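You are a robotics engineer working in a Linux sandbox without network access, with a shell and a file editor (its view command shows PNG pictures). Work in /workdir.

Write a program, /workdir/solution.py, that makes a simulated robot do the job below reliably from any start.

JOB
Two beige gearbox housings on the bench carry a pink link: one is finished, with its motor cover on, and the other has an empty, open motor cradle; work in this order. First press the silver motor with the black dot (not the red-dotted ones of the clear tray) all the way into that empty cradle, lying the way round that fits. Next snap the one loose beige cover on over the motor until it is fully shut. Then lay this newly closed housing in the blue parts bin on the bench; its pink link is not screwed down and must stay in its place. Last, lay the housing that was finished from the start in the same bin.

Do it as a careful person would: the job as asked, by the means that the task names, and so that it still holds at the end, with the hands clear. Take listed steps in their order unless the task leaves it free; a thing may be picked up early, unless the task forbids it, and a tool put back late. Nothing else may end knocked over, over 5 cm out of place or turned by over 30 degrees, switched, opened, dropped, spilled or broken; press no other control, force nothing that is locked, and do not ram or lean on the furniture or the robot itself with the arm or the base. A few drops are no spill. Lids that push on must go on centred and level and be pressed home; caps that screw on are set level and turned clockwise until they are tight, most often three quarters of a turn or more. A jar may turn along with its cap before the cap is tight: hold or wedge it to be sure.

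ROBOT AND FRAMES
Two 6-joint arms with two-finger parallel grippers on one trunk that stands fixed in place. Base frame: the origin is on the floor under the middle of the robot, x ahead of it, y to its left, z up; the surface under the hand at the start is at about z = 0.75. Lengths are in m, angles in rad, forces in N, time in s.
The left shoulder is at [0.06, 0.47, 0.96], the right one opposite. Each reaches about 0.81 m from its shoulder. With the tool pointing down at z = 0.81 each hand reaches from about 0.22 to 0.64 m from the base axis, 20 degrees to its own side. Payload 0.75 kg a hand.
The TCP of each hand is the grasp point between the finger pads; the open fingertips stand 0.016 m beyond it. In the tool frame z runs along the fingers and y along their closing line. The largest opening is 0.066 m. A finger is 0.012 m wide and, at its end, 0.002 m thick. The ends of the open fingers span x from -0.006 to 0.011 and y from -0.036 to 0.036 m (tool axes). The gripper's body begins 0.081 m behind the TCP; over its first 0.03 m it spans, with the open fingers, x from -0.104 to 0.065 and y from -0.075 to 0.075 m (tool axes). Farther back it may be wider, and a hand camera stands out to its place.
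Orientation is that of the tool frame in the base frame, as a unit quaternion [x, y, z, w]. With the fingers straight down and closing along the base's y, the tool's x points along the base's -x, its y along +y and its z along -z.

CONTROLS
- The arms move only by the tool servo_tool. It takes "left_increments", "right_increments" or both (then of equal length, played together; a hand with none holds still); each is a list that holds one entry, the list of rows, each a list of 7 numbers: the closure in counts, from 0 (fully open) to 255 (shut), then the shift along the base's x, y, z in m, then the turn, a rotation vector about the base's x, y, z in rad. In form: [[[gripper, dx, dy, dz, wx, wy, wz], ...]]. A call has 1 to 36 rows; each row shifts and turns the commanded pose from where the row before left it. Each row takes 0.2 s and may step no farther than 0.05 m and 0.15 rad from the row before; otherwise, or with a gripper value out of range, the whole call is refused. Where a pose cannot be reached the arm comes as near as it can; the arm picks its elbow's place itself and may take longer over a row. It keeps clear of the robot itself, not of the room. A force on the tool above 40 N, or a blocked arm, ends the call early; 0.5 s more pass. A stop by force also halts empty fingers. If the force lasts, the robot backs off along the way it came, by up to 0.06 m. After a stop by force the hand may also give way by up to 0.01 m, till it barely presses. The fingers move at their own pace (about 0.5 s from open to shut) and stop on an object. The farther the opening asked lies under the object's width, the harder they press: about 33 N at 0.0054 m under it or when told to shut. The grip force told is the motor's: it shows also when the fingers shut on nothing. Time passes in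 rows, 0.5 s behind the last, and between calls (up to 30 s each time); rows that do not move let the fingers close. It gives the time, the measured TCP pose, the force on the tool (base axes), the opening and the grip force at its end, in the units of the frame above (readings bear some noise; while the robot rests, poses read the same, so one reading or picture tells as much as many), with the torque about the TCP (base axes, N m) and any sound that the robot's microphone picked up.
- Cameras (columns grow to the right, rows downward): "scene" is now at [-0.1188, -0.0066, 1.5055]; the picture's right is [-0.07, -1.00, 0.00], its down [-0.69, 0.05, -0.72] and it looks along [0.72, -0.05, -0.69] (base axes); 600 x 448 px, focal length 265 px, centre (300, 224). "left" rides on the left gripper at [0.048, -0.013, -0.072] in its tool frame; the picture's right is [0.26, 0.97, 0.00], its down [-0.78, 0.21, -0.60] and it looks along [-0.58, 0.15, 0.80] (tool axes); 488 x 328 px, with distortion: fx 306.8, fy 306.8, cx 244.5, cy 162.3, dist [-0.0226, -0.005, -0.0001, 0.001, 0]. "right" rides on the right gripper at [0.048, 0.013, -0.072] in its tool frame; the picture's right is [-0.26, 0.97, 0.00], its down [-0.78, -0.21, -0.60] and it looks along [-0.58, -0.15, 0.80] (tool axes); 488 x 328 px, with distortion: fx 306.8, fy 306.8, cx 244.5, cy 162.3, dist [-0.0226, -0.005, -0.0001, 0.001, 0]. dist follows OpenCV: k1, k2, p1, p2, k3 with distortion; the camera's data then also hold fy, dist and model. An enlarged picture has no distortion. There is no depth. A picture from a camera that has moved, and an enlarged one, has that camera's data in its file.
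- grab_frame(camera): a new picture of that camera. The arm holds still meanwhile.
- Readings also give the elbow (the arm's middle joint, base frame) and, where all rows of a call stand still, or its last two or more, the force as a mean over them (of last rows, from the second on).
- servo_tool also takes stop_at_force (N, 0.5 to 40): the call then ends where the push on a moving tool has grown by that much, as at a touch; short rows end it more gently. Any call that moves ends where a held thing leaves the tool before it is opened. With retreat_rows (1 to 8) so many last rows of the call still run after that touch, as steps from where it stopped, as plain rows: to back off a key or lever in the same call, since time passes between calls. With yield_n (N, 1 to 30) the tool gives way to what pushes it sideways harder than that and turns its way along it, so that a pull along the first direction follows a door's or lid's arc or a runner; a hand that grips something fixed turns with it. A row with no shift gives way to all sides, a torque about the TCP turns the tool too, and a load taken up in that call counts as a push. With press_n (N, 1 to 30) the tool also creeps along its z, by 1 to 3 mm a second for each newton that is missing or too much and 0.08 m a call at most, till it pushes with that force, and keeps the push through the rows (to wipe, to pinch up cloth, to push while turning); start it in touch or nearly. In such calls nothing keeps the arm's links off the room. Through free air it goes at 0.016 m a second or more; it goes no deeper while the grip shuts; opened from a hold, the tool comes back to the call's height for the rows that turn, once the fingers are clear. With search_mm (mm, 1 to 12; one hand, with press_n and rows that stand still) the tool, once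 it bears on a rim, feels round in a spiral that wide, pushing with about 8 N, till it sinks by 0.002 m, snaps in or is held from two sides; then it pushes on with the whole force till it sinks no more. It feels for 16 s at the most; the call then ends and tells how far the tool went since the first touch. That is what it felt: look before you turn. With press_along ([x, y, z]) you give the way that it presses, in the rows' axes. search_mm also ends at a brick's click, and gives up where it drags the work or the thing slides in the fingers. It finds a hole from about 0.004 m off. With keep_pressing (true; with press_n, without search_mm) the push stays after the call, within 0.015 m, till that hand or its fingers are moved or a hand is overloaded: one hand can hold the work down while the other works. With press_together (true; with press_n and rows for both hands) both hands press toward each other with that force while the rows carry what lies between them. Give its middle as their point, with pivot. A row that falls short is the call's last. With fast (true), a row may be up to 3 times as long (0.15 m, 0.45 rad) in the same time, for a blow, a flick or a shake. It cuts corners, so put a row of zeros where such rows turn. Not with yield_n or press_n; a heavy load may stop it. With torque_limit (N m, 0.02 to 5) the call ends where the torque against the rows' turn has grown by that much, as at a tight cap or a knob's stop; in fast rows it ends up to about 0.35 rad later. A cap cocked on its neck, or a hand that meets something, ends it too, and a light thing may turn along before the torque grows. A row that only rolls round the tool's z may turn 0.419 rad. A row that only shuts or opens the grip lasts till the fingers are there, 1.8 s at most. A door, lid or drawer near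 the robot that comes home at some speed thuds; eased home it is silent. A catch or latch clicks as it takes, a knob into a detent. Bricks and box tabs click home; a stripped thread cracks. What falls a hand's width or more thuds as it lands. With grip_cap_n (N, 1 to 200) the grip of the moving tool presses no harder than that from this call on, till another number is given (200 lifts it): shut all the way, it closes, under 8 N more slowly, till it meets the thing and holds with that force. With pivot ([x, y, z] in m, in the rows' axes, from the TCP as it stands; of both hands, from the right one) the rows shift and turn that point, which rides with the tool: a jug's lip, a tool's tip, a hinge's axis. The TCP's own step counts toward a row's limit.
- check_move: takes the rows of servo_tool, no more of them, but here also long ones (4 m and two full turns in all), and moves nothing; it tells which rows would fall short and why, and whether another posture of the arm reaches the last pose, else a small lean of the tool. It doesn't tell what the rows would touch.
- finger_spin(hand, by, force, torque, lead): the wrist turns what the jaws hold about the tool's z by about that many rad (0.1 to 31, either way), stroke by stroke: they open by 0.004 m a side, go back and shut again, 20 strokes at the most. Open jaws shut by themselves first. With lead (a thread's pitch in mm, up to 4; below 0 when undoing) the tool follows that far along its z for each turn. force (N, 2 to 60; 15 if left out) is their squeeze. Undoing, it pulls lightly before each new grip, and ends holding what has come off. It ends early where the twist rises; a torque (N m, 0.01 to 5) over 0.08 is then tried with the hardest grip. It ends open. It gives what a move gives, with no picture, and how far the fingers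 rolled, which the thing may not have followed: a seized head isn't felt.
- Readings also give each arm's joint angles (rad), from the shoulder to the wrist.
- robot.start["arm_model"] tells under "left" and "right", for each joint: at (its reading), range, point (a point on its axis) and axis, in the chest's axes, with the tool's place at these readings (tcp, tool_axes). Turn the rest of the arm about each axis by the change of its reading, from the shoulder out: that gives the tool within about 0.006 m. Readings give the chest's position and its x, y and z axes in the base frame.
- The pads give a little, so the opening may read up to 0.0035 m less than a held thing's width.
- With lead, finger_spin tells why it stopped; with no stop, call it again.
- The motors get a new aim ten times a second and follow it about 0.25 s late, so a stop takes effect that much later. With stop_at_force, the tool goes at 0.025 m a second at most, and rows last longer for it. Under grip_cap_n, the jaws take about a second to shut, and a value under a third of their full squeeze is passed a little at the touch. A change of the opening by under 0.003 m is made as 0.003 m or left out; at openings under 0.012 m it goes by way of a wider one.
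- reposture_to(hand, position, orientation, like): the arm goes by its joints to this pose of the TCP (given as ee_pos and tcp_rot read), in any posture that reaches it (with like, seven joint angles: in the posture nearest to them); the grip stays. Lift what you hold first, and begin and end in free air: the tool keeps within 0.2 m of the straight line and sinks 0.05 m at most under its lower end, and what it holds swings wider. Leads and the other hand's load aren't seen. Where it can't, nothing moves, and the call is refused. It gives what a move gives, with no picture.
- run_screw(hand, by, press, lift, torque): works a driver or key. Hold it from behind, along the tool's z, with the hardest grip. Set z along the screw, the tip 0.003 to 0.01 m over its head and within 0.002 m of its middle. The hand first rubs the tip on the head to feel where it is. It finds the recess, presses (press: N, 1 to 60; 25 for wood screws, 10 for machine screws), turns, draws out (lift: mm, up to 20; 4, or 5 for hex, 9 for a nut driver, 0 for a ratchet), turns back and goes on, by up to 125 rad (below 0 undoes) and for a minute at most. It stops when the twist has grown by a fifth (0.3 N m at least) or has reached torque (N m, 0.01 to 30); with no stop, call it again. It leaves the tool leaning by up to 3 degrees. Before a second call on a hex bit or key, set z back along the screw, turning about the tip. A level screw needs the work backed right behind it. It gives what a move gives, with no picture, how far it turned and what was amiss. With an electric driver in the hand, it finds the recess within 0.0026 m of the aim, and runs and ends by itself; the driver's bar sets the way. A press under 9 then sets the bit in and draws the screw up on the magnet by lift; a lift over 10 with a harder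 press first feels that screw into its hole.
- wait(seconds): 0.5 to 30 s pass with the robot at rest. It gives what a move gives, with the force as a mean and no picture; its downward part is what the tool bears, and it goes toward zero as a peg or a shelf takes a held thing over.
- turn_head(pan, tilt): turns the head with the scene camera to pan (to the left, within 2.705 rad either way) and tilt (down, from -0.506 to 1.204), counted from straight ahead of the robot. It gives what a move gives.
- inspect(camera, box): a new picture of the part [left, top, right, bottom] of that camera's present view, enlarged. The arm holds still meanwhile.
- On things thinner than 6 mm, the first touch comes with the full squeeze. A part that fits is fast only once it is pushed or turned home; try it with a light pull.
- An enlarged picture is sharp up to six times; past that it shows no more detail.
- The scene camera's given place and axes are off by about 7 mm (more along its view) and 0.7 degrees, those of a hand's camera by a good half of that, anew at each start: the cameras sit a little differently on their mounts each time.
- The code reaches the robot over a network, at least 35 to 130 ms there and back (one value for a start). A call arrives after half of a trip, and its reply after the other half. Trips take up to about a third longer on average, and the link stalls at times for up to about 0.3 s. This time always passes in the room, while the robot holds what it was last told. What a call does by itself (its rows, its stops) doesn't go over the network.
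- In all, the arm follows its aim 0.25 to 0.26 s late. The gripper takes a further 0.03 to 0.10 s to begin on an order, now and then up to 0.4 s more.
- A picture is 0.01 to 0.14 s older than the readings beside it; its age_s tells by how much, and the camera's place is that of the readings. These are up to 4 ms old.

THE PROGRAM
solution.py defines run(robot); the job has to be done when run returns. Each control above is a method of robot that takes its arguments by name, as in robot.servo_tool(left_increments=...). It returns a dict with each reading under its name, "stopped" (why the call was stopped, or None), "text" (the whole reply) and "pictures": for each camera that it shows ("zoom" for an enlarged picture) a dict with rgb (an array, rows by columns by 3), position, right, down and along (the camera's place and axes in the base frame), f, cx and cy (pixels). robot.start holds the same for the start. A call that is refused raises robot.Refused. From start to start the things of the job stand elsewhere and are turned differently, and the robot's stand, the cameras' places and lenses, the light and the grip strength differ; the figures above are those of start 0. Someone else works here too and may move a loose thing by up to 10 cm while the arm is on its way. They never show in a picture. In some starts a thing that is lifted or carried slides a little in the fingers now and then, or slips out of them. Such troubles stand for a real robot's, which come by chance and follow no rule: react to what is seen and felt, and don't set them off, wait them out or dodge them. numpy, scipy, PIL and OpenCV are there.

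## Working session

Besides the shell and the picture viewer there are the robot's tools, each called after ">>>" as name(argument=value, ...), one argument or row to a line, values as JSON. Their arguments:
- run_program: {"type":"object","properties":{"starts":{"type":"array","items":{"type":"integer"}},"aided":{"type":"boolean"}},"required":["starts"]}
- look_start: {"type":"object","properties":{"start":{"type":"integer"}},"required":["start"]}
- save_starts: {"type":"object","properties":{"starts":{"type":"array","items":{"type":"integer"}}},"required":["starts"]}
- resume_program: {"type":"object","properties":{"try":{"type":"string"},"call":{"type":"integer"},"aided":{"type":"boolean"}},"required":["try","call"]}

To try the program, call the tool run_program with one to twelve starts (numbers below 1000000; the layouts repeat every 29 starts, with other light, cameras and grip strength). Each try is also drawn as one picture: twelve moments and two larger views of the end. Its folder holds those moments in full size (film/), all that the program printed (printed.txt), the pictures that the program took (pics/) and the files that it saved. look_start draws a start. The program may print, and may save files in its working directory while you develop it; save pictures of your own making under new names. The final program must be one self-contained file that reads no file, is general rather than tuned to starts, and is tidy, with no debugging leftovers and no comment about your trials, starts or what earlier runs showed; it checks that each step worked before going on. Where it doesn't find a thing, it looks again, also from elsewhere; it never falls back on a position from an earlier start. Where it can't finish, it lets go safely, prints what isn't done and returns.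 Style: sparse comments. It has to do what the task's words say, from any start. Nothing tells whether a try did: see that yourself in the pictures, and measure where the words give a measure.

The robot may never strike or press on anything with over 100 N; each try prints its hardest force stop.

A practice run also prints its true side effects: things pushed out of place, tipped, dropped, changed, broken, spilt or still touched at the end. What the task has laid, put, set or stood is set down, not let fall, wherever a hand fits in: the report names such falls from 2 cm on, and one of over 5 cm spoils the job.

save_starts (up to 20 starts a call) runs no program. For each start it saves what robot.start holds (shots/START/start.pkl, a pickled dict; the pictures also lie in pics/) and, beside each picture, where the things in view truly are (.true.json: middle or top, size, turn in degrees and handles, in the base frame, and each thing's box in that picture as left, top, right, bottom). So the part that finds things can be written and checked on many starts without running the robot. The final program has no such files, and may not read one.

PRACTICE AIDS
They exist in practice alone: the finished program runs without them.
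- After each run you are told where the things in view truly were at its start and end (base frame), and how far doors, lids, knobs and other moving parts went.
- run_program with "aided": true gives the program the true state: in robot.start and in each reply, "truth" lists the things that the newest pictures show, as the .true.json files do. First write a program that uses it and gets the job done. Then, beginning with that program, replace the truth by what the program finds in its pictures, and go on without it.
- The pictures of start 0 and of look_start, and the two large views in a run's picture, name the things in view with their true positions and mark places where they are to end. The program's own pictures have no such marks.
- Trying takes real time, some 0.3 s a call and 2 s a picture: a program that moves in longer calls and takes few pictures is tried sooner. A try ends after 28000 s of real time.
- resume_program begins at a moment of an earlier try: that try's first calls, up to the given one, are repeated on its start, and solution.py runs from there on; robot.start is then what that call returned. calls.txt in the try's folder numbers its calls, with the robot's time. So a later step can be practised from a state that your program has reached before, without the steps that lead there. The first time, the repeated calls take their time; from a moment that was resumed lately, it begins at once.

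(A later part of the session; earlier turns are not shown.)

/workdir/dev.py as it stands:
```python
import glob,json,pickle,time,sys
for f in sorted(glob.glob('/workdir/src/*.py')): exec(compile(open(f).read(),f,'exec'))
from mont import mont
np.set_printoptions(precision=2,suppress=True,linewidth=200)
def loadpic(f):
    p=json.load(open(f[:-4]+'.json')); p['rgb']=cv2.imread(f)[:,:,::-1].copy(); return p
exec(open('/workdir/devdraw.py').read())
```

```bash
cd /workdir && cat src/a_geom.py src/b_kin.py src/d_models.py src/f_things.py
```

```text
import functools
import itertools

import cv2
import numpy as np
from scipy.optimize import least_squares
from scipy.spatial.transform import Rotation

MM = 0.001
BENCH = 0.75
UP = np.array([0.0, 0.0, 1.0])


class Trouble(Exception):
    pass


# ---------------------------------------------------------------- poses

def rot(v):
    return cv2.Rodrigues(np.asarray(v, float))[0]


def rotvec(R):
    return Rotation.from_matrix(R[:3, :3]).as_rotvec()


def rx(a):
    c, s = np.cos(a), np.sin(a)
    return np.array([[1, 0, 0], [0, c, -s], [0, s, c]])


def ry(a):
    c, s = np.cos(a), np.sin(a)
    return np.array([[c, 0, s], [0, 1, 0], [-s, 0, c]])


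def rz(a):
    c, s = np.cos(a), np.sin(a)
    return np.array([[c, -s, 0], [s, c, 0], [0, 0, 1]])


def pose(p=(0, 0, 0), R=None):
    T = np.eye(4)
    T[:3, 3] = p
    if R is not None:
        T[:3, :3] = R
    return T


def inv(T):
    return pose(-T[:3, :3].T @ T[:3, 3], T[:3, :3].T)


def apply(T, X):
    return np.asarray(X, float) @ T[:3, :3].T + T[:3, 3]


def shifted(T, d):
    return pose(T[:3, 3] + d, T[:3, :3])


def raised(T, h):
    return shifted(T, UP * h)


def lying(x, y, yaw):
    return pose((x, y, BENCH), rz(yaw))


def yaw_of(T):
    return np.arctan2(T[1, 0] - T[0, 1], T[0, 0] + T[1, 1])


def tilt_of(T):
    return np.arccos(np.clip(T[2, 2], -1, 1))


def levelled(T):
    return lying(T[0, 3], T[1, 3], yaw_of(T))


def norm(v):
    return float(np.linalg.norm(v))


def wrap(a):
    return (a + np.pi) % (2 * np.pi) - np.pi


def frame(x, y, z):
    u, _, v = np.linalg.svd(np.column_stack([x, y, z]))
    return u @ v


def box_corners(x, y, z):
    return np.array(list(itertools.product(x, y, z)), float) * MM


# ---------------------------------------------------------------- arm kinematics, for the point between the fingertips

SIDE = {"right": 1, "left": -1}
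TIP = pose((2.5 * MM, 0, 16 * MM))
UPPER_ARM, FOREARM, WRIST, ELBOW_BEND = 0.30594, 0.3, 0.2, 0.1974
LOWEST = np.array([-3.05, -1.81, 0.035, -3.05, -1.83, -3.05])
HIGHEST = np.array([3.05, 1.2217, 3.1, 3.05, 2.199, 3.05])
DOWN = np.diag([-1.0, 1.0, -1.0])


def shoulder(side):
    return np.array([0.06, -0.47 * side, 0.96])


def forward(q, side):
    a, b = q[1] + ELBOW_BEND, q[1] + q[2]
    swing = rz(side * q[0])
    wrist = shoulder(side) + swing @ [UPPER_ARM * np.sin(a) + FOREARM * np.sin(b), 0,
                                      UPPER_ARM * np.cos(a) + FOREARM * np.cos(b)]
    R = swing @ ry(b) @ rz(side * q[3]) @ ry(q[4]) @ rz(side * q[5])
    return pose(wrist + WRIST * R[:, 2], R) @ TIP


def inverse(T, side):
    """Joint angles for a pose; the arm is stretched towards one that is too far."""
    R = T[:3, :3]
    d = T[:3, 3] - R @ (TIP[:3, 3] + UP * WRIST) - shoulder(side)
    swing = np.arctan2(d[1], d[0])
    bend = np.arccos(np.clip((d @ d - UPPER_ARM ** 2 - FOREARM ** 2) / (2 * UPPER_ARM * FOREARM), -1, 1))
    a = np.arctan2(np.hypot(d[0], d[1]), d[2]) - np.arctan2(FOREARM * np.sin(bend), UPPER_ARM + FOREARM * np.cos(bend))
    M = (rz(swing) @ ry(a + bend)).T @ R
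    return np.array([side * swing, a - ELBOW_BEND, bend + ELBOW_BEND, side * np.arctan2(M[1, 2], M[0, 2]),
                     np.arccos(np.clip(M[2, 2], -1, 1)), side * np.arctan2(M[2, 1], -M[2, 0])])


def jacobian(q, side):
    T = forward(q, side)
    return np.column_stack([forward(q + d, side)[:3, 3] - T[:3, 3] for d in np.eye(6) * 1e-5]) / 1e-5


def leeway(q):
    """How far, in rad, a posture stays from the joints' limits and from a stretched elbow or wrist."""
    return min((q - LOWEST).min(), (HIGHEST - q).min(), q[2] - ELBOW_BEND - 0.2, q[4] - 0.25)


def blend(A, B, t):
    return pose(A[:3, 3] + t * (B - A)[:3, 3], rot(t * rotvec(B[:3, :3] @ A[:3, :3].T)) @ A[:3, :3])


def apart(A, B):
    return norm((B - A)[:3, 3]), norm(rotvec(B[:3, :3] @ A[:3, :3].T))


# ---------------------------------------------------------------- the parts, in mm, z = 0 where they stand

MOTOR_SEAT = pose(np.array([-13, 39, 2]) * MM)
COVER_SEAT = pose(np.array([0, 42.3, 9.76]) * MM)
BIN_HALF, BIN_RIM, BIN_WALL, BIN_FLOOR = np.array([75, 100]), 75, 3, 4


def cover_top(m, offset=(0, 0, 0)):
    m.edge(oblong(-25.95, 25.95, -17.6, 17.6, 12.5, 3.44) + offset)
    for x in -19.25 + 3.62 * np.arange(5):
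        m.edge(oblong(x - 0.69, x + 0.69, -9.06, 4.52, 12.2, 0.68)[::-1] + offset)


def cover_model():
    m = Model(1.0, box_corners((-26, 26), (-17.6, 17.6), (3, 12.5)))
    cover_top(m)
    for side in ([[25.86, -14, 4.05], [25.86, 0, 4.05]], [[-25.86, 0, 4.05], [-25.86, -14, 4.05]],
                 [[15, 17.67, 4.05], [-15, 17.67, 4.05]]):
        m.edge(side, face=outward)
    return m.done()


def housing_model(cradle=False, cover=False):
    m = Model(1.5, box_corners((-26, 26), (-60, 60), (0, 19)))
    rim, deck, box = 13.39, 9.44, 19.16

    def rear(z, inset=0):
        return np.vstack([arc(15.5, 49.52, z, 10.48 - inset, 0, 90), arc(-15.5, 49.52, z, 10.48 - inset, 90, 180)])

    def front(z):
        return np.vstack([arc(-22.16, -56.18, z, 3.82, 180, 270), arc(22.16, -56.18, z, 3.82, 270, 360)])

    m.edge(np.vstack([rear(0), front(0), rear(0)[:1]]), face=outward)
    m.edge([[-25.98, 22, rim], [-25.98, -18.4, rim]])
    m.edge([[25.98, -18.4, rim], [25.98, 6, rim]])
    m.edge(np.vstack([[-25.98, -18.4, box], [-25.98, -60, box], front(box)[25:], [25.98, -44, box]]))
    for hole in ((-17.02, 12.99, deck, 1.42), (-23.56, -30.41, box, 0.71), (-21.07, -10.93, 14.51, 0.9)):
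        m.edge(arc(*hole)[::-1])
    m.edge([[x, y, 9.56] for x, y in ((-4.78, 8.77), (5.75, 8.77), (5.75, -0.59), (-4.78, -0.59), (-4.78, 1.62),
                                      (4.23, 1.62), (4.23, 6.3), (-4.78, 6.3), (-4.78, 8.77))])
    m.edge(oblong(15.09, 16.88, -39.74, -29.74, box)[::-1])
    if cradle:
        m.edge(np.vstack([[25.98, 26, rim], rear(rim), [-25.98, 22, rim]]))
        m.edge(np.vstack([[24.36, 27, rim], rear(rim, 1.62), [-24.36, 26, rim]])[::-1])
        for x, y, z, outer, inner in ((7, 39, 19.45, 3.68, 1.91), (19.04, 51.97, 14.42, 2.48, 0.9)):
            m.edge(arc(x, y, z, outer))
            m.edge(arc(x, y, z, inner)[::-1])
        m.edge([[-0.6, 26, 11.51], [-0.6, 54.29, 11.51], [-8, 54.29, 11.51]])
        m.edge([[-2.04, 53, 11.51], [-2.04, 27, 11.51]])
        m.edge([[-9.49, 23.2, deck], [-9.49, 16.65, deck], [-16.51, 16.65, deck], [-16.51, 23.2, deck]])
    if cover:
        cover_top(m, COVER_SEAT[:3, 3] / MM)
    return m.done()


def motor_model():
    m = Model(0.7, box_corners((-10, 10), (-11.9, 11.9), (0, 15)))
    flat = np.arcsin(0.75)

    def section(y, radius=10, start=-1):
        t = np.linspace(start * flat, flat, 12)
        half = np.column_stack([radius * np.cos(t), np.full(12, y), 7.5 + radius * np.sin(t)])
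        return np.vstack([half, half[::-1] * [-1, 1, 1]])

    def radial(X, along):
        n = np.cross([0, -1, 0], along)
        return n * np.sign((n * (X - [0, 0, 7.5])).sum(1))[:, None]

    m.edge(arc(0, 4.08, 15, 2.89)[::-1], BRIGHT, weight=2)
    m.edge(oblong(-3.93, 3.93, -10.25, -9.25, 15, 0.4)[::-1], BRIGHT)
    m.edge(section(6.81, start=0.4), BRIGHT, radial)
    m.edge(section(-11.87), CONTRAST, radial)
    m.edge(section(11.87, 9.82), CONTRAST, radial)
    for s in (-1, 1):
        m.edge(oblong(4.37 * s - 0.95, 4.37 * s + 0.95, 8.41, 11.87, 15.23), ORANGE, weight=2)
        m.edge([[6.6 * s, -10.9, 15], [6.6 * s, 5.8, 15]], CONTRAST, weight=0.5)
        for t in np.radians(np.arange(-45, 46, 6)):
            n = np.array([s * np.cos(t), 0, np.sin(t)])
            m.edge([10 * n + [0, -10.9, 7.5], 10 * n + [0, 3.8, 7.5]], CONTRAST, n, True, 0.5)
    return m.done()


def bin_model():
    x, y = BIN_HALF
    m = Model(2.5, box_corners((-x, x), (-y, y), (0, BIN_RIM)))
    m.edge(oblong(-x, x, -y, y, BIN_RIM, 8), CONTRAST)
    m.edge(oblong(-x, x, -y, y, 0, 8), BLUE, outward)
    return m.done()


def fingertip_model(width):
    m = Model(0.8, box_corners((-5, 5), (-33, 33), (-20, 0)))
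    for s in (-1, 1):
        y = s * (width / MM / 2 + 0.06)
        outer = [[10.38, y + 9.34 * s, -22], [4.97, y + 2.28 * s, 0]]
        inner = [[4.97, y, 0], [-4.97, y, 0], [-10.38, y + 1.25 * s, -22]]
        for points in (outer, inner):
            m.edge(points[::-s], BRIGHT, -UP)
    return m.done()


def finger_hulls(width):
    hulls = []
    for s in (-1, 1):
        y = s * width / MM / 2
        hulls += [np.vstack([box_corners((-5, 5), (y, y + 2.3 * s), [0]), box_corners((-21, 21), (y, y + 25 * s), [-60])]),
                  box_corners((-29, 23), (y + 3 * s, y + 27 * s), (-58, -80))]
    return hulls


HOUSING_OPEN, HOUSING_SHUT = housing_model(cradle=True), housing_model(cover=True)
HOUSING_BASE, COVER, MOTOR, BIN = housing_model(), cover_model(), motor_model(), bin_model()




# ---------------------------------------------------------------- things, and the ways to hold them

TILTS = np.radians([0, 7, -7, 14, -14, 20, -20, 25, -25])


class Box:
    def __init__(self, T, bounds):
        corners = box_corners(*bounds)
        self.T, self.corners = T, apply(T, corners)
        self.inward = inv(T @ pose(corners.mean(0)))
        self.half = np.ptp(corners, axis=0) / 2

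    def gap(self, points):
        return (np.abs(apply(self.inward, points)) - self.half).max(1).min()


class Grip:
    """The hand's pose in a thing's frame; width, opening and release are the fingers' gaps, in mm."""

    def __init__(self, point, closing, tilt, gaps, cost=0.0, lean=0.0):
        self.G = pose(np.array(point) * MM, rz(closing - np.pi / 2) @ rx(lean) @ ry(tilt) @ DOWN)
        self.width, self.opening, self.release = np.array(gaps) * MM
        self.lean = lean
        self.cost = cost + (tilt / (0.2 if tilt > 0 else 0.14)) ** 2 + 6 * bool(lean)


def grips(point, closing, gaps, cost=0.0, leans=(0.0,), tilts=TILTS):
    return [Grip(point, closing + flip, tilt, gaps, cost, lean) for flip in (0, np.pi) for tilt in tilts for lean in leans]


class Thing:
    def __init__(self, name, model, bounds, holds, force=25):
        self.name, self.model, self.bounds, self.grips, self.force = name, model, bounds, holds, force
        self.T = self.charted = self.witness = None
        self.seen, self.spurned = {}, []
        self.skin = np.vstack([box_corners(np.linspace(*bounds[0], 6), np.linspace(*bounds[1], 9), bounds[2])])

    def put(self, T, charted=False):
        self.T, self.charted, self.witness, self.seen = T, T if charted else None, None, {}

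    def boxes(self, T=None):
        return [Box(self.T if T is None else T, self.bounds)]


class Bin(Thing):
    def __init__(self):
        x, y = BIN_HALF
        walls = [((s * (x - 1.5), 0), 0) for s in (-1, 1)] + [((0, s * (y - 1.5)), np.pi / 2) for s in (-1, 1)]
        super().__init__("blue bin", BIN, ((-x, x), (-y, y), (0, BIN_RIM)),
                         [g for p, closing in walls for g in grips((*p, BIN_RIM - 16), closing, (BIN_WALL, 30, 24))], 8)
        self.contents = {}

    def boxes(self, T=None):
        (x, y), z, T = BIN_HALF, (0, BIN_RIM), self.T if T is None else T
        walls = [Box(T, bounds) for s in (-1, 1) for bounds in
                 (((s * x, s * (x - BIN_WALL)), (-y, y), z), ((-x, x), (s * y, s * (y - BIN_WALL)), z))]
        return walls + [Box(T @ place, thing.bounds) for thing, place in self.contents.items()]


class Part(Thing):
    """A thing that snaps into its seat on the housing when fingertips, span mm apart, push on its top."""

    def __init__(self, name, model, bounds, holds, seat, span):
        super().__init__(name, model, bounds, holds)
        self.seat, self.pushes = seat, grips((0, 0, bounds[2][1]), 0, (span, span, span))


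def new_motor():
    return Part("motor", MOTOR, ((-10, 10), (-20, 16), (0, 15)),
                grips((0, 0, 5.8), 0, (20, 32, 21.5), leans=(0, 0.2, -0.2)), MOTOR_SEAT, 6)


def new_cover():
    return Part("cover", COVER, ((-27.5, 27.5), (-19.5, 17.6), (0, 12.5)), grips((0, -7, 6.5), 0, (52, 64, 59)), COVER_SEAT, 26)


def new_housing(name, model):
    return Thing(name, model, ((-26, 31.5), (-60, 60), (0, 22.3)),
                 grips((0, -11, 4.5), 0, (52, 64, 57)) + grips((10, -39, 12), np.pi / 2, (42, 50, 48), 6, tilts=TILTS[:5]))
```

```bash
cd /workdir && cat src/c_fit.py src/g_plan.py
```

```text
# ---------------------------------------------------------------- fitting edge models to pictures

YELLOW, BRIGHT, ORANGE, CONTRAST, BLUE = range(5)


class Model:
    """Edge samples in mm. Seen from outside, an edge has the higher value of its channel on its left."""

    def __init__(self, step, hull):
        self.step, self.hull, self.parts = step, hull, []

    def edge(self, points, channel=YELLOW, face=UP, limb=False, weight=1.0):
        P = np.asarray(points, float)
        run = np.r_[0, np.cumsum(np.linalg.norm(np.diff(P, axis=0), axis=1))]
        n = max(1, round(run[-1] / self.step))
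        at = lambda s: np.column_stack([np.interp(s, run, P[:, k]) for k in range(3)])
        s = (np.arange(n) + 0.5) * run[-1] / n
        along = at(s + 0.05) - at(s - 0.05)
        along /= np.linalg.norm(along, axis=1)[:, None]
        faces = face(at(s), along) if callable(face) else np.tile(face, (n, 1))
        self.parts.append((at(s) * MM, along, faces, np.full(n, channel), np.full(n, limb), np.full(n, weight)))

    def done(self):
        self.X, self.along, self.face, self.channel, self.limb, self.weight = map(np.concatenate, zip(*self.parts))
        self.centre = self.hull.mean(0)
        return self


def outward(X, along):
    return np.cross(along, UP)


def arc(x, y, z, r, a0=0, a1=360):
    a = np.radians(np.linspace(a0, a1, 25))
    return np.column_stack([x + r * np.cos(a), y + r * np.sin(a), np.full(25, z)])


def oblong(x0, x1, y0, y1, z, r=0.01):
    P = np.vstack([arc(x1 - r, y1 - r, z, r, 0, 90), arc(x0 + r, y1 - r, z, r, 90, 180),
                   arc(x0 + r, y0 + r, z, r, 180, 270), arc(x1 - r, y0 + r, z, r, 270, 360)])
    return np.vstack([P, P[:1]])


class Camera:
    def __init__(self, T, f, c, size):
        self.T, self.f, self.c, self.size = T, f, c, size

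    def project(self, X):
        Y = apply(inv(self.T), X)
        return self.c + self.f * Y[..., :2] / np.maximum(Y[..., 2:], 1e-3)

    def ray(self, uv):
        return self.T[:3, :3] @ np.r_[(np.asarray(uv) - self.c) / self.f, 1]

    def on_level(self, uv, z):
        d = self.ray(uv)
        return self.T[:3, 3] + d * (z - self.T[2, 3]) / d[2]

    def scale(self, X):
        return self.f / max(apply(inv(self.T), X)[2], 0.02)


class View(Camera):
    """An undistorted picture, white-balanced on the bench."""

    def __init__(self, picture, T=None, white=None):
        rgb = picture["rgb"].astype(np.float32)
        if T is None:
            T = pose(picture["position"], frame(picture["right"], picture["down"], picture["along"]))
        super().__init__(T, picture["f"], np.array([picture["cx"], picture["cy"]]) - 0.5, np.array(rgb.shape[1::-1]))
        self.white = bench_white(rgb) if white is None else white
        self.rgb = rgb / self.white
        r, g, b = self.rgb.transpose(2, 0, 1)
        self.planes = np.dstack([1.6 * (0.75 * g + 0.25 * r - b), (r + g + b) / 3, r - b, b - r])
        self.hidden = np.zeros(rgb.shape[:2], np.uint8)
        self.blurs = {}

    def outline(self, X):
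        return cv2.convexHull(np.clip(self.project(X), -9000, 9000).round().astype(np.int32))

    def mask(self, hulls, margin=0):
        m = np.zeros_like(self.hidden)
        for X in hulls:
            cv2.fillConvexPoly(m, self.outline(X), 1)
            if margin:
                cv2.polylines(m, [self.outline(X)], True, 1, max(1, int(2 * margin * self.scale(X.mean(0)))))
        return m

    def without(self, hulls, margin=0.7 * MM):
        other = object.__new__(View)
        other.__dict__.update(self.__dict__, hidden=self.hidden | self.mask(hulls, margin))
        return other

    def shows(self, uv):
        i = np.clip(uv.round().astype(int), 0, self.size - 1)
        return np.all((uv > 2) & (uv < self.size - 3), axis=-1) & (self.hidden[i[..., 1], i[..., 0]] == 0)

    def blurred(self, sigma):
        sigma = 0.7 * 1.5 ** max(0, round(np.log(max(sigma, 0.7) / 0.7) / np.log(1.5)))
        if sigma not in self.blurs:
            self.blurs[sigma] = cv2.GaussianBlur(self.planes, (0, 0), sigma)
        return self.blurs[sigma], sigma

    def colour(self, X):
        uv = self.project(X)
        return sample(self.rgb, uv[None])[0][self.shows(uv)]


def bench_white(rgb):
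    px = rgb[::4, ::4].reshape(-1, 3)
    level = px.mean(1)
    grey = (np.ptp(px, axis=1) < 0.3 * level) & (level > 70)
    if grey.sum() < 100:
        return np.full(3, 150, np.float32)
    px = px[grey]
    return np.median(px[px.mean(1) >= np.median(px.mean(1))], axis=0)


def sample(image, uv):
    uv = uv.astype(np.float32)
    return cv2.remap(image, uv[..., 0], uv[..., 1], cv2.INTER_LINEAR, borderMode=cv2.BORDER_REPLICATE)


def facing(view, model, T):
    """Samples turned to the camera: their indices, pixels and left-hand normals."""
    sight = apply(inv(T), view.T[:3, 3]) - model.X
    sight /= np.linalg.norm(sight, axis=1)[:, None]
    cos = (sight * model.face).sum(1)
    i = np.flatnonzero(np.where(model.limb, np.abs(cos) < 0.053, cos > 0.06))
    uv = view.project(apply(T, model.X[i]))
    t = view.project(apply(T, model.X[i] + 1e-4 * model.along[i])) - uv
    t /= np.linalg.norm(t, axis=1)[:, None] + 1e-12
    return i, uv, np.column_stack([t[:, 1], -t[:, 0]])


def response(change, channel):
    pick = np.array([0, 1, 2, 1, 3])[channel].reshape(-1, *[1] * (change.ndim - 1))
    g = np.take_along_axis(change, pick, -1)[..., 0]
    either = channel == CONTRAST
    g[either] = np.hypot(g[either], 1.5 * change[either][..., 2])
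    return g


def match_edges(view, model, T, reach):
    i, uv, n = facing(view, model, T)
    seen = view.shows(uv)
    i, uv, n = i[seen], uv[seen], n[seen]
    if not len(i):
        return i, uv, n, np.zeros(0)
    span = max(reach * view.scale(apply(T, model.centre)), 2.0)
    planes, sigma = view.blurred(span / 7)
    s = np.linspace(-span, span, 29)
    line = uv[:, None] + n[:, None] * s[None, :, None]
    d = n[:, None] * sigma
    g = response(sample(planes, line + d) - sample(planes, line - d), model.channel[i])
    peak = (g[:, 1:-1] >= g[:, :-2]) & (g[:, 1:-1] > g[:, 2:]) & (g[:, 1:-1] > 0.02) & view.shows(line[:, 1:-1])
    merit = np.where(peak, np.sqrt(np.abs(g[:, 1:-1])) * np.exp(-(s[1:-1] / span) ** 2), 0)
    k, rows = merit.argmax(1) + 1, np.arange(len(i))
    a, b, c = g[rows, k - 1], g[rows, k], g[rows, k + 1]
    at = s[k] + (s[1] - s[0]) * np.clip(0.5 * (a - c) / np.minimum(a - 2 * b + c, -1e-9), -1, 1)
    return i, uv + n * at[:, None], n, np.where(merit.max(1) > 0, np.clip(b / 0.1, 0, 1), 0)


class Fit:
    def __init__(self, T, score, count):
        self.T, self.score, self.count = T, score, count


def fit(views, model, T, reaches=(2.5, 1.5, 0.9, 0.6, 0.5), firm=(20, 20, 20, 0.2, 0.2, 0.5), prior=None):
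    """Refines a pose. firm: how far it may stray from the prior, in mm and rad along the model's axes."""
    prior = T if prior is None else prior
    stiff = 1 / (np.array(firm) * [MM, MM, MM, 1, 1, 1])
    about = pose(model.centre)
    score = count = 0
    for reach in np.array(reaches) * MM:
        found = [(v, *match_edges(v, model, T, reach)) for v in views]
        for _ in range(4):
            D = inv(prior @ about) @ T @ about
            H, b = np.diag(stiff ** 2), -stiff ** 2 * np.r_[D[:3, 3], rotvec(D)]
            good = total = count = 0
            for view, i, uv, n, strength in found:
                if not len(i):
                    continue
                C = inv(view.T) @ T
                Y = apply(C, model.X[i])
                k = view.f / Y[:, 2:]
                r = ((uv - view.c - k * Y[:, :2]) * n).sum(1)
                g = k * np.column_stack([n, -(n * Y[:, :2]).sum(1) / Y[:, 2]]) @ C[:3, :3]
                J = np.hstack([g, np.cross(model.X[i] - model.centre, g)])
                soft = np.maximum(0.22 * reach * k[:, 0], 0.6)
                w = model.weight[i] * strength / (1 + (r / soft) ** 2) ** 1.5 / (3 * soft) ** 2
                H += J.T @ (J * w[:, None])
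                b += J.T @ (w * r)
                near = np.abs(r) < np.maximum(0.25 * MM * k[:, 0], 0.9)
                good += (model.weight[i] * np.minimum(2 * strength, 1) * near).sum()
                total += model.weight[i].sum()
                count += len(i)
            step = np.linalg.solve(H, b)
            T = T @ about @ pose(step[:3], rot(step[3:])) @ inv(about)
            score = good / max(total, 25)
    return Fit(T, score, count)


def seek(view, model, T, span, turns, keep=3, grain=1.0):
    """Rough poses near T, slid on its level by up to span and turned by the given angles, best first."""
    centre = apply(T, model.centre)
    k = view.scale(centre)
    stride = max(1, round(grain * MM * k))
    planes, sigma = view.blurred(stride)
    gy, gx = (d[::stride, ::stride] * 2 * sigma for d in np.gradient(planes, axis=(0, 1)))
    clear = view.hidden[::stride, ::stride, None] == 0
    m = max(1, int(span * k / stride))
    gx, gy = (np.pad(d * clear, ((2 * m, 2 * m), (2 * m, 2 * m), (0, 0))) for d in (gx, gy))
    rough = []
    for turn in turns:
        S = T @ pose(model.centre, rz(turn)) @ pose(-model.centre)
        i, uv, n = facing(view, model, S)
        cell = (uv / stride).round().astype(int) + m
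        usable = np.flatnonzero(np.all((cell >= 0) & (cell < np.array(gx.shape[1::-1]) - 2 * m), axis=1))
        usable = usable[::max(1, len(usable) // 150)]
        if len(usable) < 8:
            continue
        change = np.stack([gx[y:y + 2 * m + 1, x:x + 2 * m + 1] * a + gy[y:y + 2 * m + 1, x:x + 2 * m + 1] * b
                           for (x, y), (a, b) in zip(cell[usable], n[usable].astype(np.float32))])
        g = np.tanh(response(change, model.channel[i[usable]]) / 0.12)
        total = np.tensordot(model.weight[i[usable]], g, 1) / len(usable)
        y, x = np.unravel_index(total.argmax(), total.shape)
        there = view.on_level(view.project(centre) + stride * np.array([x - m, y - m]), centre[2])
        rough.append((total.max(), shifted(S, there - centre)))
    return [S for _, S in sorted(rough, key=lambda r: -r[0])[:keep]]


# ---------------------------------------------------------------- choosing arm, grip and way

PLATFORM = Box(np.eye(4), ((-300, 168), (-800, 800), (500, 890)))
LIFTS = (32 * MM, 60 * MM, 95 * MM)


@functools.lru_cache(None)
def hand_points(width):
    half = width / MM / 2
    points = [(e * min(5 + 0.3 * back, 29), s * (half + t * min(2.3 + 0.34 * back, 25.5)), -back)
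              for back in range(0, 93, 4) for s in (-1, 1) for e, t in ((-1, 0), (1, 0), (-1, 1), (0, 1), (1, 1))]
    return np.vstack([np.array(points) * MM,
                      box_corners(np.linspace(-40, 20, 6), np.linspace(-75, 75, 13), [-92]),
                      box_corners((-40, 20), (-75, 0, 75), [-120]),
                      box_corners((37, 48, 62), (-25, -8, 8, 25), (-85, -105)),
                      box_corners(np.linspace(-115, -40, 7), (-30, 0, 30), [-110])])


def room(arm, T, width, boxes, load=None):
    """The arm's leeway at T, and the hand's distance from the given boxes and the robot's body."""
    q = arm.solve(T)
    if leeway(q) < 0:
        return -1, 0
    points = hand_points(width)
    gap = PLATFORM.gap(apply(forward(q, arm.side), points)) + 2 * MM
    points = apply(T, points if load is None else np.vstack([points, load]))
    return leeway(q), min([gap] + [box.gap(points) for box in boxes])


def effort(arm, T, width, boxes, above=0.04):
    play, gap = room(arm, T, width, boxes)
    if play < 0.1 or gap < 3 * MM or leeway(arm.solve(raised(T, above))) < 0.03:
        return np.inf
    return (max(0, 0.45 - play) / 0.14) ** 2 + (max(0, 12 * MM - gap) / (4 * MM)) ** 2


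def ways(A, B):
    """Level ways from one hand pose to another, turning either way round: on the go, first or last."""
    turn = yaw_of(B[:3, :3] @ A[:3, :3].T)
    far = norm((B - A)[:3, 3])
    for turn in (turn, turn - np.copysign(2 * np.pi, turn)):
        unturned = pose(B[:3, 3], rz(-turn) @ B[:3, :3])
        go, spin = far / 0.025, abs(turn) / 0.12
        for legs in ([(1, 1, max(go, spin))], [(0, 1, spin), (1, 1, go)], [(1, 0, go), (1, 1, spin)]):
            marks = [np.zeros(2)]
            for *end, rows in legs:
                marks += list(np.linspace(marks[-1], end, int(rows) + 2)[1:])
            yield [pose(blend(A, B, s)[:3, 3], rz(turn * r) @ blend(A, unturned, r)[:3, :3]) for s, r in marks]


def carry_path(arm, thing, hold, width, A, B, boxes):
    """Poses that take a held thing from A to above B, as low as what lies on the way allows."""
    load = apply(inv(hold), thing.skin)
    bare = inv(hold)
    for way in ways(A, B):
        joints = np.array([arm.solve(T) for T in way])
        if np.abs(np.diff(joints, axis=0)).max() > 1:
            continue
        lifts, path = [h for h in LIFTS if BENCH + h > (A @ bare)[2, 3] - 0.02 or h == LIFTS[-1]], []
        for T in way:
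            while lifts:
                S = raised(T, BENCH + lifts[0] - (T @ bare)[2, 3])
                play, gap = room(arm, S, width, boxes, load)
                if play > 0.02 and gap > (3 if T is way[0] or not lifts[1:] else 8) * MM:
                    break
                lifts.pop(0)
            if not lifts:
                break
            last = path[-1] if path else A
            rise = S[2, 3] - last[2, 3]
            if rise > 0.01:
                path += [raised(last, h) for h in np.linspace(0, rise, int(rise / 0.02) + 2)[1:]]
            path.append(S)
        else:
            return path
    return None


class Plan:
    def __init__(self, cost, arm, grip, goal):
        self.cost, self.arm, self.grip, self.goal = cost, arm, grip, goal


def holds(arms, thing, T, boxes):
    """The cost of each arm and grip that can take the thing from T."""
    costs = {(arm, grip): grip.cost + 5 * thing.spurned.count((arm, grip)) + effort(arm, T @ grip.G, grip.opening, boxes)
             for arm in arms for grip in thing.grips}
    return {key: cost for key, cost in costs.items() if cost < np.inf}


def direct(thing, T, takes, goals, boxes, on_the_way, above=0.04):
    """The cheapest plan that brings the thing from T to one of an arm's goals in one grip.

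    A thing that is to end aslant is best held so that the hand then stands upright."""
    plans = [Plan(cost + effort(arm, goal @ grip.G, grip.release, boxes, above)
                  + 0.3 * norm(arm.solve(goal @ grip.G) - arm.solve(T @ grip.G))
                  + 12 * (tilt_of(goal) > 0.05) * (np.pi - tilt_of(goal @ grip.G)), arm, grip, goal)
             for (arm, grip), cost in takes.items() for goal in goals(arm)]
    for plan in sorted((p for p in plans if p.cost < np.inf), key=lambda p: p.cost)[:6]:
        G = plan.grip.G
        if carry_path(plan.arm, thing, G, plan.grip.width, T @ G, plan.goal @ G, on_the_way):
            return plan
    return None
```

```bash
cd /workdir && cat src/h_survey.py dbg.py; cat lg.sh show.py; ls; ls tries 2>/dev/null | tail -5
```

```text
# ---------------------------------------------------------------- finding things on the bench

CELL = 2 * MM
CELLS = np.dstack(np.meshgrid(np.arange(0.14, 0.8, CELL), np.arange(-0.5, 0.56, CELL), [BENCH + 0.008], indexing="ij"))
ALL_ROUND = np.radians(np.arange(0, 360, 8))
SLAB = box_corners((50, 153), (-700, 700), (870, 880))
LINK = np.array([(x, y, 17.5) for x, y in ((10.8, 15.5), (12.5, 14.5), (12.5, 16.5), (14.5, 15.5), (17, 10.3), (20.5, 8.7),
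                                           (24.5, 9.7), (27.5, 13), (28.3, 17), (22, 22.3), (18, 20.5), (29.2, 23))]) * MM


def disc(radius):
    return cv2.getStructuringElement(cv2.MORPH_ELLIPSE, (2 * radius + 1,) * 2)


def tints(rgb):
    """Masks of the beige, pink and blue pixels."""
    hue, strength, value = cv2.split(cv2.cvtColor(np.ascontiguousarray(rgb, np.float32), cv2.COLOR_RGB2HSV))
    lit = value > 0.12
    return (lit & (hue > 22) & (hue < 48) & (strength > 0.24), lit & ((hue > 330) | (hue < 10)) & (strength > 0.3),
            lit & (hue > 205) & (hue < 245) & (strength > 0.42))


def search(view, model, T, span, turns, firm, keep=3):
    coarse = model is BIN
    reaches = (8, 5, 3, 2, 1.5) if coarse else (4, 2.5, 1.5, 0.9, 0.6, 0.5)
    starts = [T] + seek(view, model, T, span, turns, keep, 3 if coarse else 1)
    return max((fit([view], model, S, reaches, firm) for S in starts), key=lambda f: f.score)


class Chart:
    """The bench from above, as one view shows it."""

    def __init__(self, view):
        uv = view.project(CELLS)
        rgb = sample(view.rgb, uv)
        self.seen = view.shows(uv)
        self.beige, self.pink, self.blue = (m & self.seen for m in tints(rgb))
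        self.grey = np.clip(100 * rgb.mean(2), 0, 255).astype(np.uint8)
        ground = np.maximum(cv2.medianBlur(self.grey, 31), 55).astype(np.float32)
        odd = (np.abs(self.grey / ground - 1) > 0.25) | (np.ptp(rgb, axis=2) > 0.2 * rgb.max(2))
        odd = cv2.morphologyEx((odd & self.seen).astype(np.uint8), cv2.MORPH_CLOSE, disc(2))
        self.odd = cv2.morphologyEx(odd, cv2.MORPH_OPEN, disc(2)) > 0

    def blobs(self, mask, least, most):
        """Middles and cells of the patches with an area between least and most, in square mm."""
        n, labels, stats, _ = cv2.connectedComponentsWithStats(mask.astype(np.uint8))
        return [(CELLS[labels == k].mean(0), labels == k) for k in range(1, n) if least < 4 * stats[k, 4] < most]

    def places(self, model):
        """Where a thing of this kind may lie, likeliest first."""
        beige = cv2.morphologyEx((self.beige | self.pink).astype(np.uint8), cv2.MORPH_CLOSE, disc(1)) > 0
        if model is MOTOR:
            taken = cv2.dilate((beige | self.blue | ~self.seen).astype(np.uint8), disc(2)) > 0
            grey = cv2.medianBlur(np.where(taken, 0, self.grey), 3)
            spots = np.min([cv2.morphologyEx(grey, cv2.MORPH_BLACKHAT, shape)
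                            for shape in (disc(11), np.ones((1, 27)), np.ones((27, 1)))], axis=0) * ~taken
            spots = cv2.GaussianBlur(np.maximum(spots.astype(np.float32) - 12, 0), (0, 0), 3.5)
            peaks = (spots == cv2.dilate(spots, disc(9))) & (spots > 2) & (CELLS[..., 0] < 0.62)
            return list(CELLS[peaks][np.argsort(-(spots * (0.7 - CELLS[..., 0]))[peaks])])
        if model is BIN:
            places = [p - (0.03, 0, 0) for p, _ in self.blobs(self.blue, 12000, 90000)]
        elif model is COVER:
            places = [p for p, cells in self.blobs(beige, 600, 4200) if self.beige[cells].mean() > 0.6]
        else:
            around = cv2.blur(self.beige.astype(np.float32), (25, 25))
            edge = cv2.dilate((~self.seen).astype(np.uint8), disc(3)) > 0
            places = [p for p, cells in self.blobs(cv2.dilate(self.pink.astype(np.uint8), disc(2)), 150, 1200)
                      if around[cells].mean() > 0.2]
            places += [p for p, cells in self.blobs(beige, 1500, 12000)
                       if edge[cells].any() and p[0] < 0.3 and self.pink[cells].sum() < 10]
        return sorted(places, key=lambda p: norm(p - (0.3, 0, BENCH)))

    def patch(self, corners, margin):
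        mask = np.zeros(self.odd.shape, np.uint8)
        outline = cv2.convexHull(((corners[:, :2] - CELLS[0, 0, :2]) / CELL)[:, ::-1].round().astype(np.int32))
        cv2.fillConvexPoly(mask, outline, 1)
        cv2.polylines(mask, [outline], True, 1, max(1, int(2 * margin / CELL)))
        return mask > 0

    def bare(self, corners, margin, besides):
        """Whether the bench is seen to be empty there, but for the given boxes."""
        taken = (self.odd | ~self.seen) & self.patch(corners, margin)
        for box in besides if taken.any() else ():
            taken &= ~self.patch(box.corners, 0.02)
        return taken.sum() < 10


def reddish(view, X):
    """The share of the points that look red or pink; None where too few of them are in view."""
    colours = view.colour(X)
    return tints(colours[None])[1].mean() if len(colours) > len(X) / 3 else None


def marked_right(view, thing, T):
    """The motor's dot is not red, and a housing has its pink link."""
    if thing.model is MOTOR:
        return (reddish(view, apply(T, arc(0, 4.08, 15, 1.5) * MM)) or 0) < 0.5
    share = reddish(view, apply(T, LINK)) if thing.model in (HOUSING_OPEN, HOUSING_SHUT, HOUSING_BASE) else None
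    return share is None or share > 0.3


class Scout:
    def __init__(self, rig):
        self.rig = rig
        self.chart = self.camera = self.white = self.pan = None

    def aim(self, pan, tilt):
        self.rig.call("turn_head", pan=pan, tilt=tilt)
        view = View(self.rig.robot.grab_frame(camera="scene")["pictures"]["scene"])
        self.camera, self.pan = Camera(view.T, view.f, view.c, view.size), pan

    def look(self, points, margin):
        view = View(self.rig.enlarged("scene", self.camera, points, margin, 6), white=self.white)
        self.white = view.white
        return view.without([SLAB])

    def overview(self):
        view = self.look(box_corners((190, 740), (-400, 480), [750]), 0)
        self.chart = Chart(view)
        return view

    def glance(self, thing):
        """The pose of a thing near its known place, which an arm may partly hide."""
        found = search(self.look(apply(thing.T, thing.model.hull), 0.04), thing.model, levelled(thing.T), 0.03, [0],
                       (20, 20, 0.3, 0.01, 0.01, 0.1))
        if found.score < 0.25:
            raise Trouble(f"the {thing.name} is not where it was")
        return found.T

    def identify(self, thing, view, eye, others, radius):
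        """Looks closely at the places where the thing may lie, within radius of where it was last known."""
        hulls = [apply(other.T, other.model.hull) for other in others]
        places = Chart(view.without(hulls, 2 * MM)).places(thing.model)[:6]
        if thing.T is not None:
            places = sorted((p for p in places if norm(p - thing.T[:3, 3]) < radius), key=lambda p: norm(p - thing.T[:3, 3]))
        big = thing.model is BIN
        for place in places:
            close = eye.look(place[None], 0.19 if big else 0.08).without(hulls)
            found = search(close, thing.model, lying(*place[:2], 0), 0.05 if big else 0.04, ALL_ROUND[:23 if big else None],
                           (20, 20, 0.3 if eye is self else 3, 0.02, 0.02, 0.5), 4)
            rival = {HOUSING_OPEN: HOUSING_SHUT, HOUSING_SHUT: HOUSING_OPEN}.get(thing.model)
            if rival and fit([close], rival, found.T, (0.9, 0.6), (1, 1, 0.3, 0.01, 0.01, 0.01)).score > found.score:
                continue
            if found.score > (0.45 if big else 0.62) and found.count > 120 and marked_right(close, thing, found.T):
                flipped = big and thing.T is not None and found.T[:2, 0] @ thing.T[:2, 0] < 0
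                thing.put(levelled(found.T @ pose(R=rz(np.pi * flipped))), charted=eye is self)
                return True
        return False

    def outlooks(self):
        """Views of the bench, and who took them: the head as usual, the head turned, then the hands."""
        for arm in self.rig.arms:
            arm.park()
        if self.pan != 0.05:
            self.aim(0.05, 0.7)
        yield self.overview(), self
        for pan in (0.5, -0.4):
            self.aim(pan, 0.62)
            yield self.look(box_corners((190, 800), (-500, 560), [750]), 0), self
        for x, turn in ((0.33, np.pi), (0.28, 0)):
            for arm in self.rig.arms:
                arm.spread(OPEN)
                for y in (0.27, 0.1):
                    arm.travel(pose((x, -y * arm.side, BENCH + 0.14), rz(turn) @ DOWN))
                    yield arm.look().without([SLAB]), arm
                arm.park()

    def survey(self, things):
        """Finds the things, first those that still lie where they were; returns those not found."""
        missing, found = list(things), []
        for view, eye in self.outlooks():
            for radius, thing in list(itertools.product((0.06, np.inf), missing)):
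                if thing in missing and (thing.T is not None or radius > 1) and self.identify(thing, view, eye, found, radius):
                    missing.remove(thing)
                    found.append(thing)
            if not missing:
                break
        return missing


# dev hooks
import pickle as _pk, time as _tm, traceback as _tb
np.set_printoptions(precision=2,suppress=True,linewidth=200)
_LOG={'views':[],'calls':[]}; _t0=_tm.time(); _lines=open('log.txt','w'); _rig=[None]
def say(*a):
    print('%6.1f'%(_rig[0].reading['time'] if _rig[0] else 0),*a,file=_lines,flush=True)
_print=print
def print(*a,**k):
    if k: return _print(*a,**k)
    say(*a)
def _ps(T): return '(%.1f %.1f %.1f | %.1f t%.1f)'%(*(T[:3,3]*1e3),np.degrees(yaw_of(T)),np.degrees(min(tilt_of(T),np.pi-tilt_of(T))))
_MN={id(v):k for k,v in list(globals().items()) if isinstance(v,Model)}
_vi=View.__init__
def _vinit(self,*a,**k):
    _vi(self,*a,**k); self.rec={'rgb':a[0]['rgb'],'f':self.f,'cx':self.c[0]+.5,'cy':self.c[1]+.5,'T':self.T,'white':self.white,'fits':{},'n':len(_LOG['views']),'t':_rig[0].reading['time']}; _LOG['views'].append(self.rec)
View.__init__=_vinit
_fit=fit
def fit(views,model,T,*a,**k):
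    F=_fit(views,model,T,*a,**k); n=_MN.get(id(model),'tips'); r=views[0].rec['fits']
    if n not in r or F.score>r[n][1]: r[n]=(F.T,F.score,F.count,np.packbits(views[0].hidden>0))
    return F
_call=Rig.call
def _c(self,control,**k):
    _rig[0]=self; r=_call(self,control,**k)
    _LOG['calls'].append((control,{a:b for a,b in k.items()},{a:b for a,b in r.items() if a not in('pictures','truth')},[a.aim for a in self.arms]))
    if r.get('stopped') or 'sound' in r.get('text','') or 'heard' in r.get('text',''): say('!!',r.get('stopped'),[l for l in r['text'].split('\n') if 'sound' in l or 'heard' in l])
    return r
Rig.call=_c
_ri=Rig.__init__
def _r(self,robot): self.reading=robot.start; _rig[0]=self; _ri(self,robot)
Rig.__init__=_r
def _wrap(cls,name,show):
    f=getattr(cls,name)
    def g(self,*a,**k):
        t=_tm.process_time()
        try: r=f(self,*a,**k)
        except Trouble as e: say(name,'TROUBLE',e,_last()); raise
        s=show(self,r,*a,**k)
        if s is not None: say(name,s,'cpu %.1f'%(_tm.process_time()-t) if _tm.process_time()-t>2 else '')
        return r
    g.__name__=name; setattr(cls,name,g)
def _last():
    v=_LOG['views'][-1]; return 'v%d '%v['n']+' '.join('%s %.2f/%d'%(k,x[1],x[2]) for k,x in v['fits'].items())
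def _pl(p): return 'none' if p is None else '%s cost %.1f tilt %.0f lean %.1f w%.0f -> %s'%(p.arm.name,p.cost,np.degrees(np.arcsin(p.grip.G[2,0])),p.grip.lean,p.grip.width*1e3,_ps(p.goal))
_wrap(Scout,'identify',lambda s,r,t,*a:f'{t.name} {r} {_ps(t.T) if r else ""} {_last()}')
_wrap(Scout,'glance',lambda s,r,t:f'{_ps(r)} {_last()}')
_wrap(Hands,'sight',lambda s,r,arm,t,*a,**k:f'{arm.name} {t.name[:8]} {_ps(r)} {_last()}')
_wrap(Hands,'true_up',lambda s,r,arm:f'{arm.name} {np.degrees(arm.error[:6])} {arm.error[6:]*1e3}')
_wrap(Hands,'route',lambda s,r,t,*a:f'{t.name[:8]} {_pl(r[0])} last={r[1]}')
_wrap(Hands,'detour',lambda s,r,t,*a:f'{t.name[:8]} {_pl(r)}')
_wrap(Hands,'take',lambda s,r,t,*a:f'{t.name[:8]} width {r[0].arm.sense("width")} hold {_ps(r[0].arm.hold)}')
_wrap(Hands,'feel',lambda s,r,arm,*a:f'{(arm.hold-arm.grip.G)[:3,3]*1e3} {np.degrees(rotvec(arm.hold@inv(arm.grip.G)))} {_last()}')
def _off(o): return '%s %s'%((o[:3,3]/MM).round(1),np.degrees(rotvec(o)).round(1))
_wrap(Job,'gauge',lambda s,r,arm,*a:f'{_off(r)} H{_ps(s.fresh.T)} {_last()}')
_wrap(Job,'leave',lambda s,r,arm:f'{arm.sense("width")}')
_wrap(Job,'line_up',lambda s,r,arm,w,*a:f'wanted {_off(w)}')
_wrap(Job,'examine',lambda s,r,p:f'{p.name} {r[0].name} {_off(r[2])} snapped={s.rig.snapped} {_last()}')
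_wrap(Arm,'bear_on',lambda s,r,H,f:f'{f} {(inv(H)@s.now())[:3,3]*1e3} {s.sense("mean force")}')
_wrap(Hands,'lay',lambda s,r,arm,g,**k:f'{arm.name} {_ps(g)}')
_wrap(Job,'slide_bin',lambda s,r,g:f'{_ps(g)} -> {_ps(s.bin.T)}')
for _n in ('retake','recover','seat_motor','snap_cover','fetch_bin','stow_fresh','stow_finished','return_bin'): _wrap(Job,_n,lambda s,r,*a:'DONE')
_run=run
def run(robot):
    try: _run(robot)
    except Exception: say(_tb.format_exc()); _print('EXC',_tb.format_exc().strip().split('\n')[-1])
    finally: _pk.dump(_LOG,open('log.pkl','wb'))
#!/bin/bash
# lg.sh START [skip-pattern]
d=$(ls -d /workdir/runs/*_start$1 | tail -1); grep -v '^  File\|^    [a-z~^]\|^     *[~^]' $d/log.txt | cut -c1-${W:-190} | grep -v "${2:-@@@}"
import sys; sys.path.insert(0,'/workdir')
from dev import *
import glob as G
run=sorted(G.glob('/workdir/runs/*_start'+sys.argv[1]))[-1] if '_' not in sys.argv[1] else '/workdir/runs/'+sys.argv[1]
L=pickle.load(open(run+'/log.pkl','rb')); ims=[]; raw='raw' in sys.argv; a=[x for x in sys.argv[2:] if x!='raw']; s=float(a[0])
for k in a[1:]:
  for n in (range(int(k.split('-')[0]),int(k.split('-')[1])+1) if '-' in k else [int(k)]):
    r=L['views'][n]; v=View(r,r['T'],r['white']); fits=[]
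    for name,(T,sc,c,h) in r['fits'].items():
        if name in globals() and not raw: fits.append((globals()[name],T)); v.hidden=np.unpackbits(h)[:v.hidden.size].reshape(v.hidden.shape) if len(fits)==1 else v.hidden&np.unpackbits(h)[:v.hidden.size].reshape(v.hidden.shape)
    im=draw(v,fits,s); cv2.putText(im,str(n),(4,18),0,0.6,(0,255,255),2); ims.append(im)
mont(ims,'/workdir/v/a.png',min(len(ims),max(1,int(1600/ims[0].shape[1]))),1)
CP.pkl
HP.pkl
Tclosed.pkl
V_open.pkl
__pycache__
armtest.py
ba1.py
ba2.py
ba3.py
ba4.py
base0.py
cl.py
dbg.py
dev.py
devdraw.py
dv
exp1.py
exp2.py
exp3.py
exp4.py
exp5.py
exp6.py
kin.py
lg.sh
mk.sh
modeldev.py
mont.py
pics
runs
shots
show.py
showq.py
solution.py
src
src_bak1
start0
tab.py
truth.txt
v
vz.py
wd.py
```

```bash
cd /workdir && grep -l search_mm *.py dv/*.py src*/*.py; grep -l "search_mm" runs/*/calls.txt | head; ls runs | tail -50 | tr '\n' ' '; for f in exp4.py exp5.py exp6.py; do echo "== $f"; head -60 $f; done
```

```text
010_start1 010_start10 010_start17 010_start2 010_start22 010_start24 010_start25 010_start3 010_start4 010_start6 010_start9 011_start10 011_start25 011_start4 011_start6 012_start17 013_start16 013_start2 013_start21 013_start8 014_start16 014_start21 014_start8 015_start10 016_start1 016_start21 017_start1 017_start21 018_start21 019_start21 020_start21 021_start21 022_start21 023_start1 023_start21 024_start1 024_start3 025_start1 025_start3 026_start3 027_start1 027_start3 028_start1 028_start14 028_start3 028_start5 029_start1 029_start14 029_start37 029_start51 == exp4.py


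class Rig:
    def __init__(self, robot):
        self.robot, self.reading = robot, robot.start
        self.arms=[Arm(self,n) for n in SIDE]
    def call(self, control, **arguments):
        self.reading = getattr(self.robot, control)(**arguments)
        return self.reading
def run(robot):
    import pickle
    rig=Rig(robot); a=rig.arms[0]; out=[]
    for yaw in range(-90,240,30):
      for tilt,lean in ((0,0),(0.3,0),(-0.3,0),(0,0.15),(0,-0.15)):
        R=rz(np.radians(yaw))@ry(tilt)@rx(lean)@DOWN
        Ts=[pose((0.32,-0.13,0.87),R)]+[pose((x,-0.13,0.756),R) for x in np.arange(0.30,0.159,-0.005)]
        if leeway(Ts[1],1)<0: continue
        rows=[];A=a.aim@inv(TIP)
        for T in Ts:
            B=T@inv(TIP); rows.append([0,*map(float,np.r_[(B-A)[:3,3],rotvec(B[:3,:3]@A[:3,:3].T)])]); A=B
        r=robot.check_move(right_increments=[rows]); out.append((yaw,tilt,lean,Ts,r['text'],[k for k in r]))
    pickle.dump(out,open('log.pkl','wb'))
== exp5.py

def run(robot):
    rig=Rig(robot); out=open('log.txt','w'); np.set_printoptions(precision=1,suppress=True,linewidth=250,formatter={'float':lambda x:'%5.1f'%x})
    arm,other=rig.arms; other.park()
    q=np.radians([54.7,43.5,70.7,-7.0,82.5,-21.9]); G=forward(q,1)
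    arm.travel(raised(G,0.03)); arm.move(G); c0=arm.joints()+arm.lead[:,0]
    def go(c,n,tag):
        q=arm.joints(); t=rig.reading['time']; arm.play([forward(c,1)]*n); print(tag,'%.2f'%(rig.reading['time']-t),'lag',(c-arm.joints())[:5]*1e3,'mv',(arm.joints()-q)[:5]*1e3,file=out,flush=True)
    d=np.array([0,0.035,-0.035,0,0,0])
    for s in (1,-1,1,-1):
        go(c0+s*d,1,'step'); go(c0+s*d,1,'zero')
        q=arm.joints(); rig.call('wait',seconds=2); print('wait',(arm.joints()-q)[:5]*1e3,file=out)
        go(c0+s*d,4,'zer4')
    for k in range(14): go(c0-d+np.array([0,0.04+0.002*k,-0.012-0.003*k,0,0.001*k,0]),3,'ramp')
== exp6.py

def _measure(self,arm,seat,tag):
    part=arm.load
    view=arm.look(apply(arm.now()@inv(arm.hold),part.model.hull),22*MM)
    self.feel(arm,view); goal=self.sight(arm,self.fresh,3*MM,view)@seat
    off=inv(goal)@arm.now()@inv(arm.hold)
    print('   ',tag,(off[:3,3]/MM).round(2),np.degrees(rotvec(off)).round(1),'housing',_ps(self.fresh.T),'hold',np.degrees(rotvec(arm.hold@inv(arm.grip.G))).round(1),'v',len(_LOG['views'])-1)
    return goal,off
def _probe(self):
    part,seat=self.motor,MOTOR_SEAT
    arm,_=self.bring(part,[self.fresh.T@seat],self.fresh)
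    s=np.sign(arm.sinking()@self.fresh.T[:3,1]); way=s*self.fresh.T[:3,1]
    print('    s',s,arm.sinking()@self.fresh.T[:3,:3])
    gate=self.fresh.T@seat@pose((0,0,9.5*MM),rx(-0.125*s))
    start=arm.swung(gate@arm.hold,-3*MM*way)
    hover=shifted(start,-arm.sinking()*5*MM)
    self.line_up(arm,inv(self.fresh.T)@hover@inv(arm.hold),0,np.array([0.7,0.9,1.2])*MM)
    goal,off=_measure(self,arm,seat,'hover')
    arm.sink(arm.now()[2,3]-start[2,3]-0.3*MM)
    goal,off=_measure(self,arm,seat,'A')
    arm.swing(way*(2*MM-s*off[1,3]))
    goal,off=_measure(self,arm,seat,'B')
    arm.sink(off[2,3]-6.8*MM)
    goal,off=_measure(self,arm,seat,'C')
    if off[2,3]+12*MM*abs(rotvec(off)[0])<9.2*MM:
        arm.swing(-way*2.5*MM); _measure(self,arm,seat,'D')
        arm.swing(way*2.5*MM); _measure(self,arm,seat,'E')
    T,H=arm.now()@inv(arm.hold),arm.now()
    arm.let_go(arm.grip.release); part.put(T)
    arm.move(raised(H,0.022),pace=0.01,within=3*MM); arm.spread(0.06)
    arm.move(raised(H,0.025)@pose((0.008,0,0)))
    off=self.check(arm,part,seat)
    S=self.fresh.T@seat@pose((0,0,15*MM))
    self.press(arm,pose(S[:3,3],rz(yaw_of(H[:3,:3]@DOWN))@DOWN),6*MM,off[2,3]+1*MM)
    arm.spread(0.06); arm.move(raised(H,0.025)@pose((0.008,0,0)))
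    self.check(arm,part,seat); self.loose.remove(part)
Job.seat_motor=_probe
```

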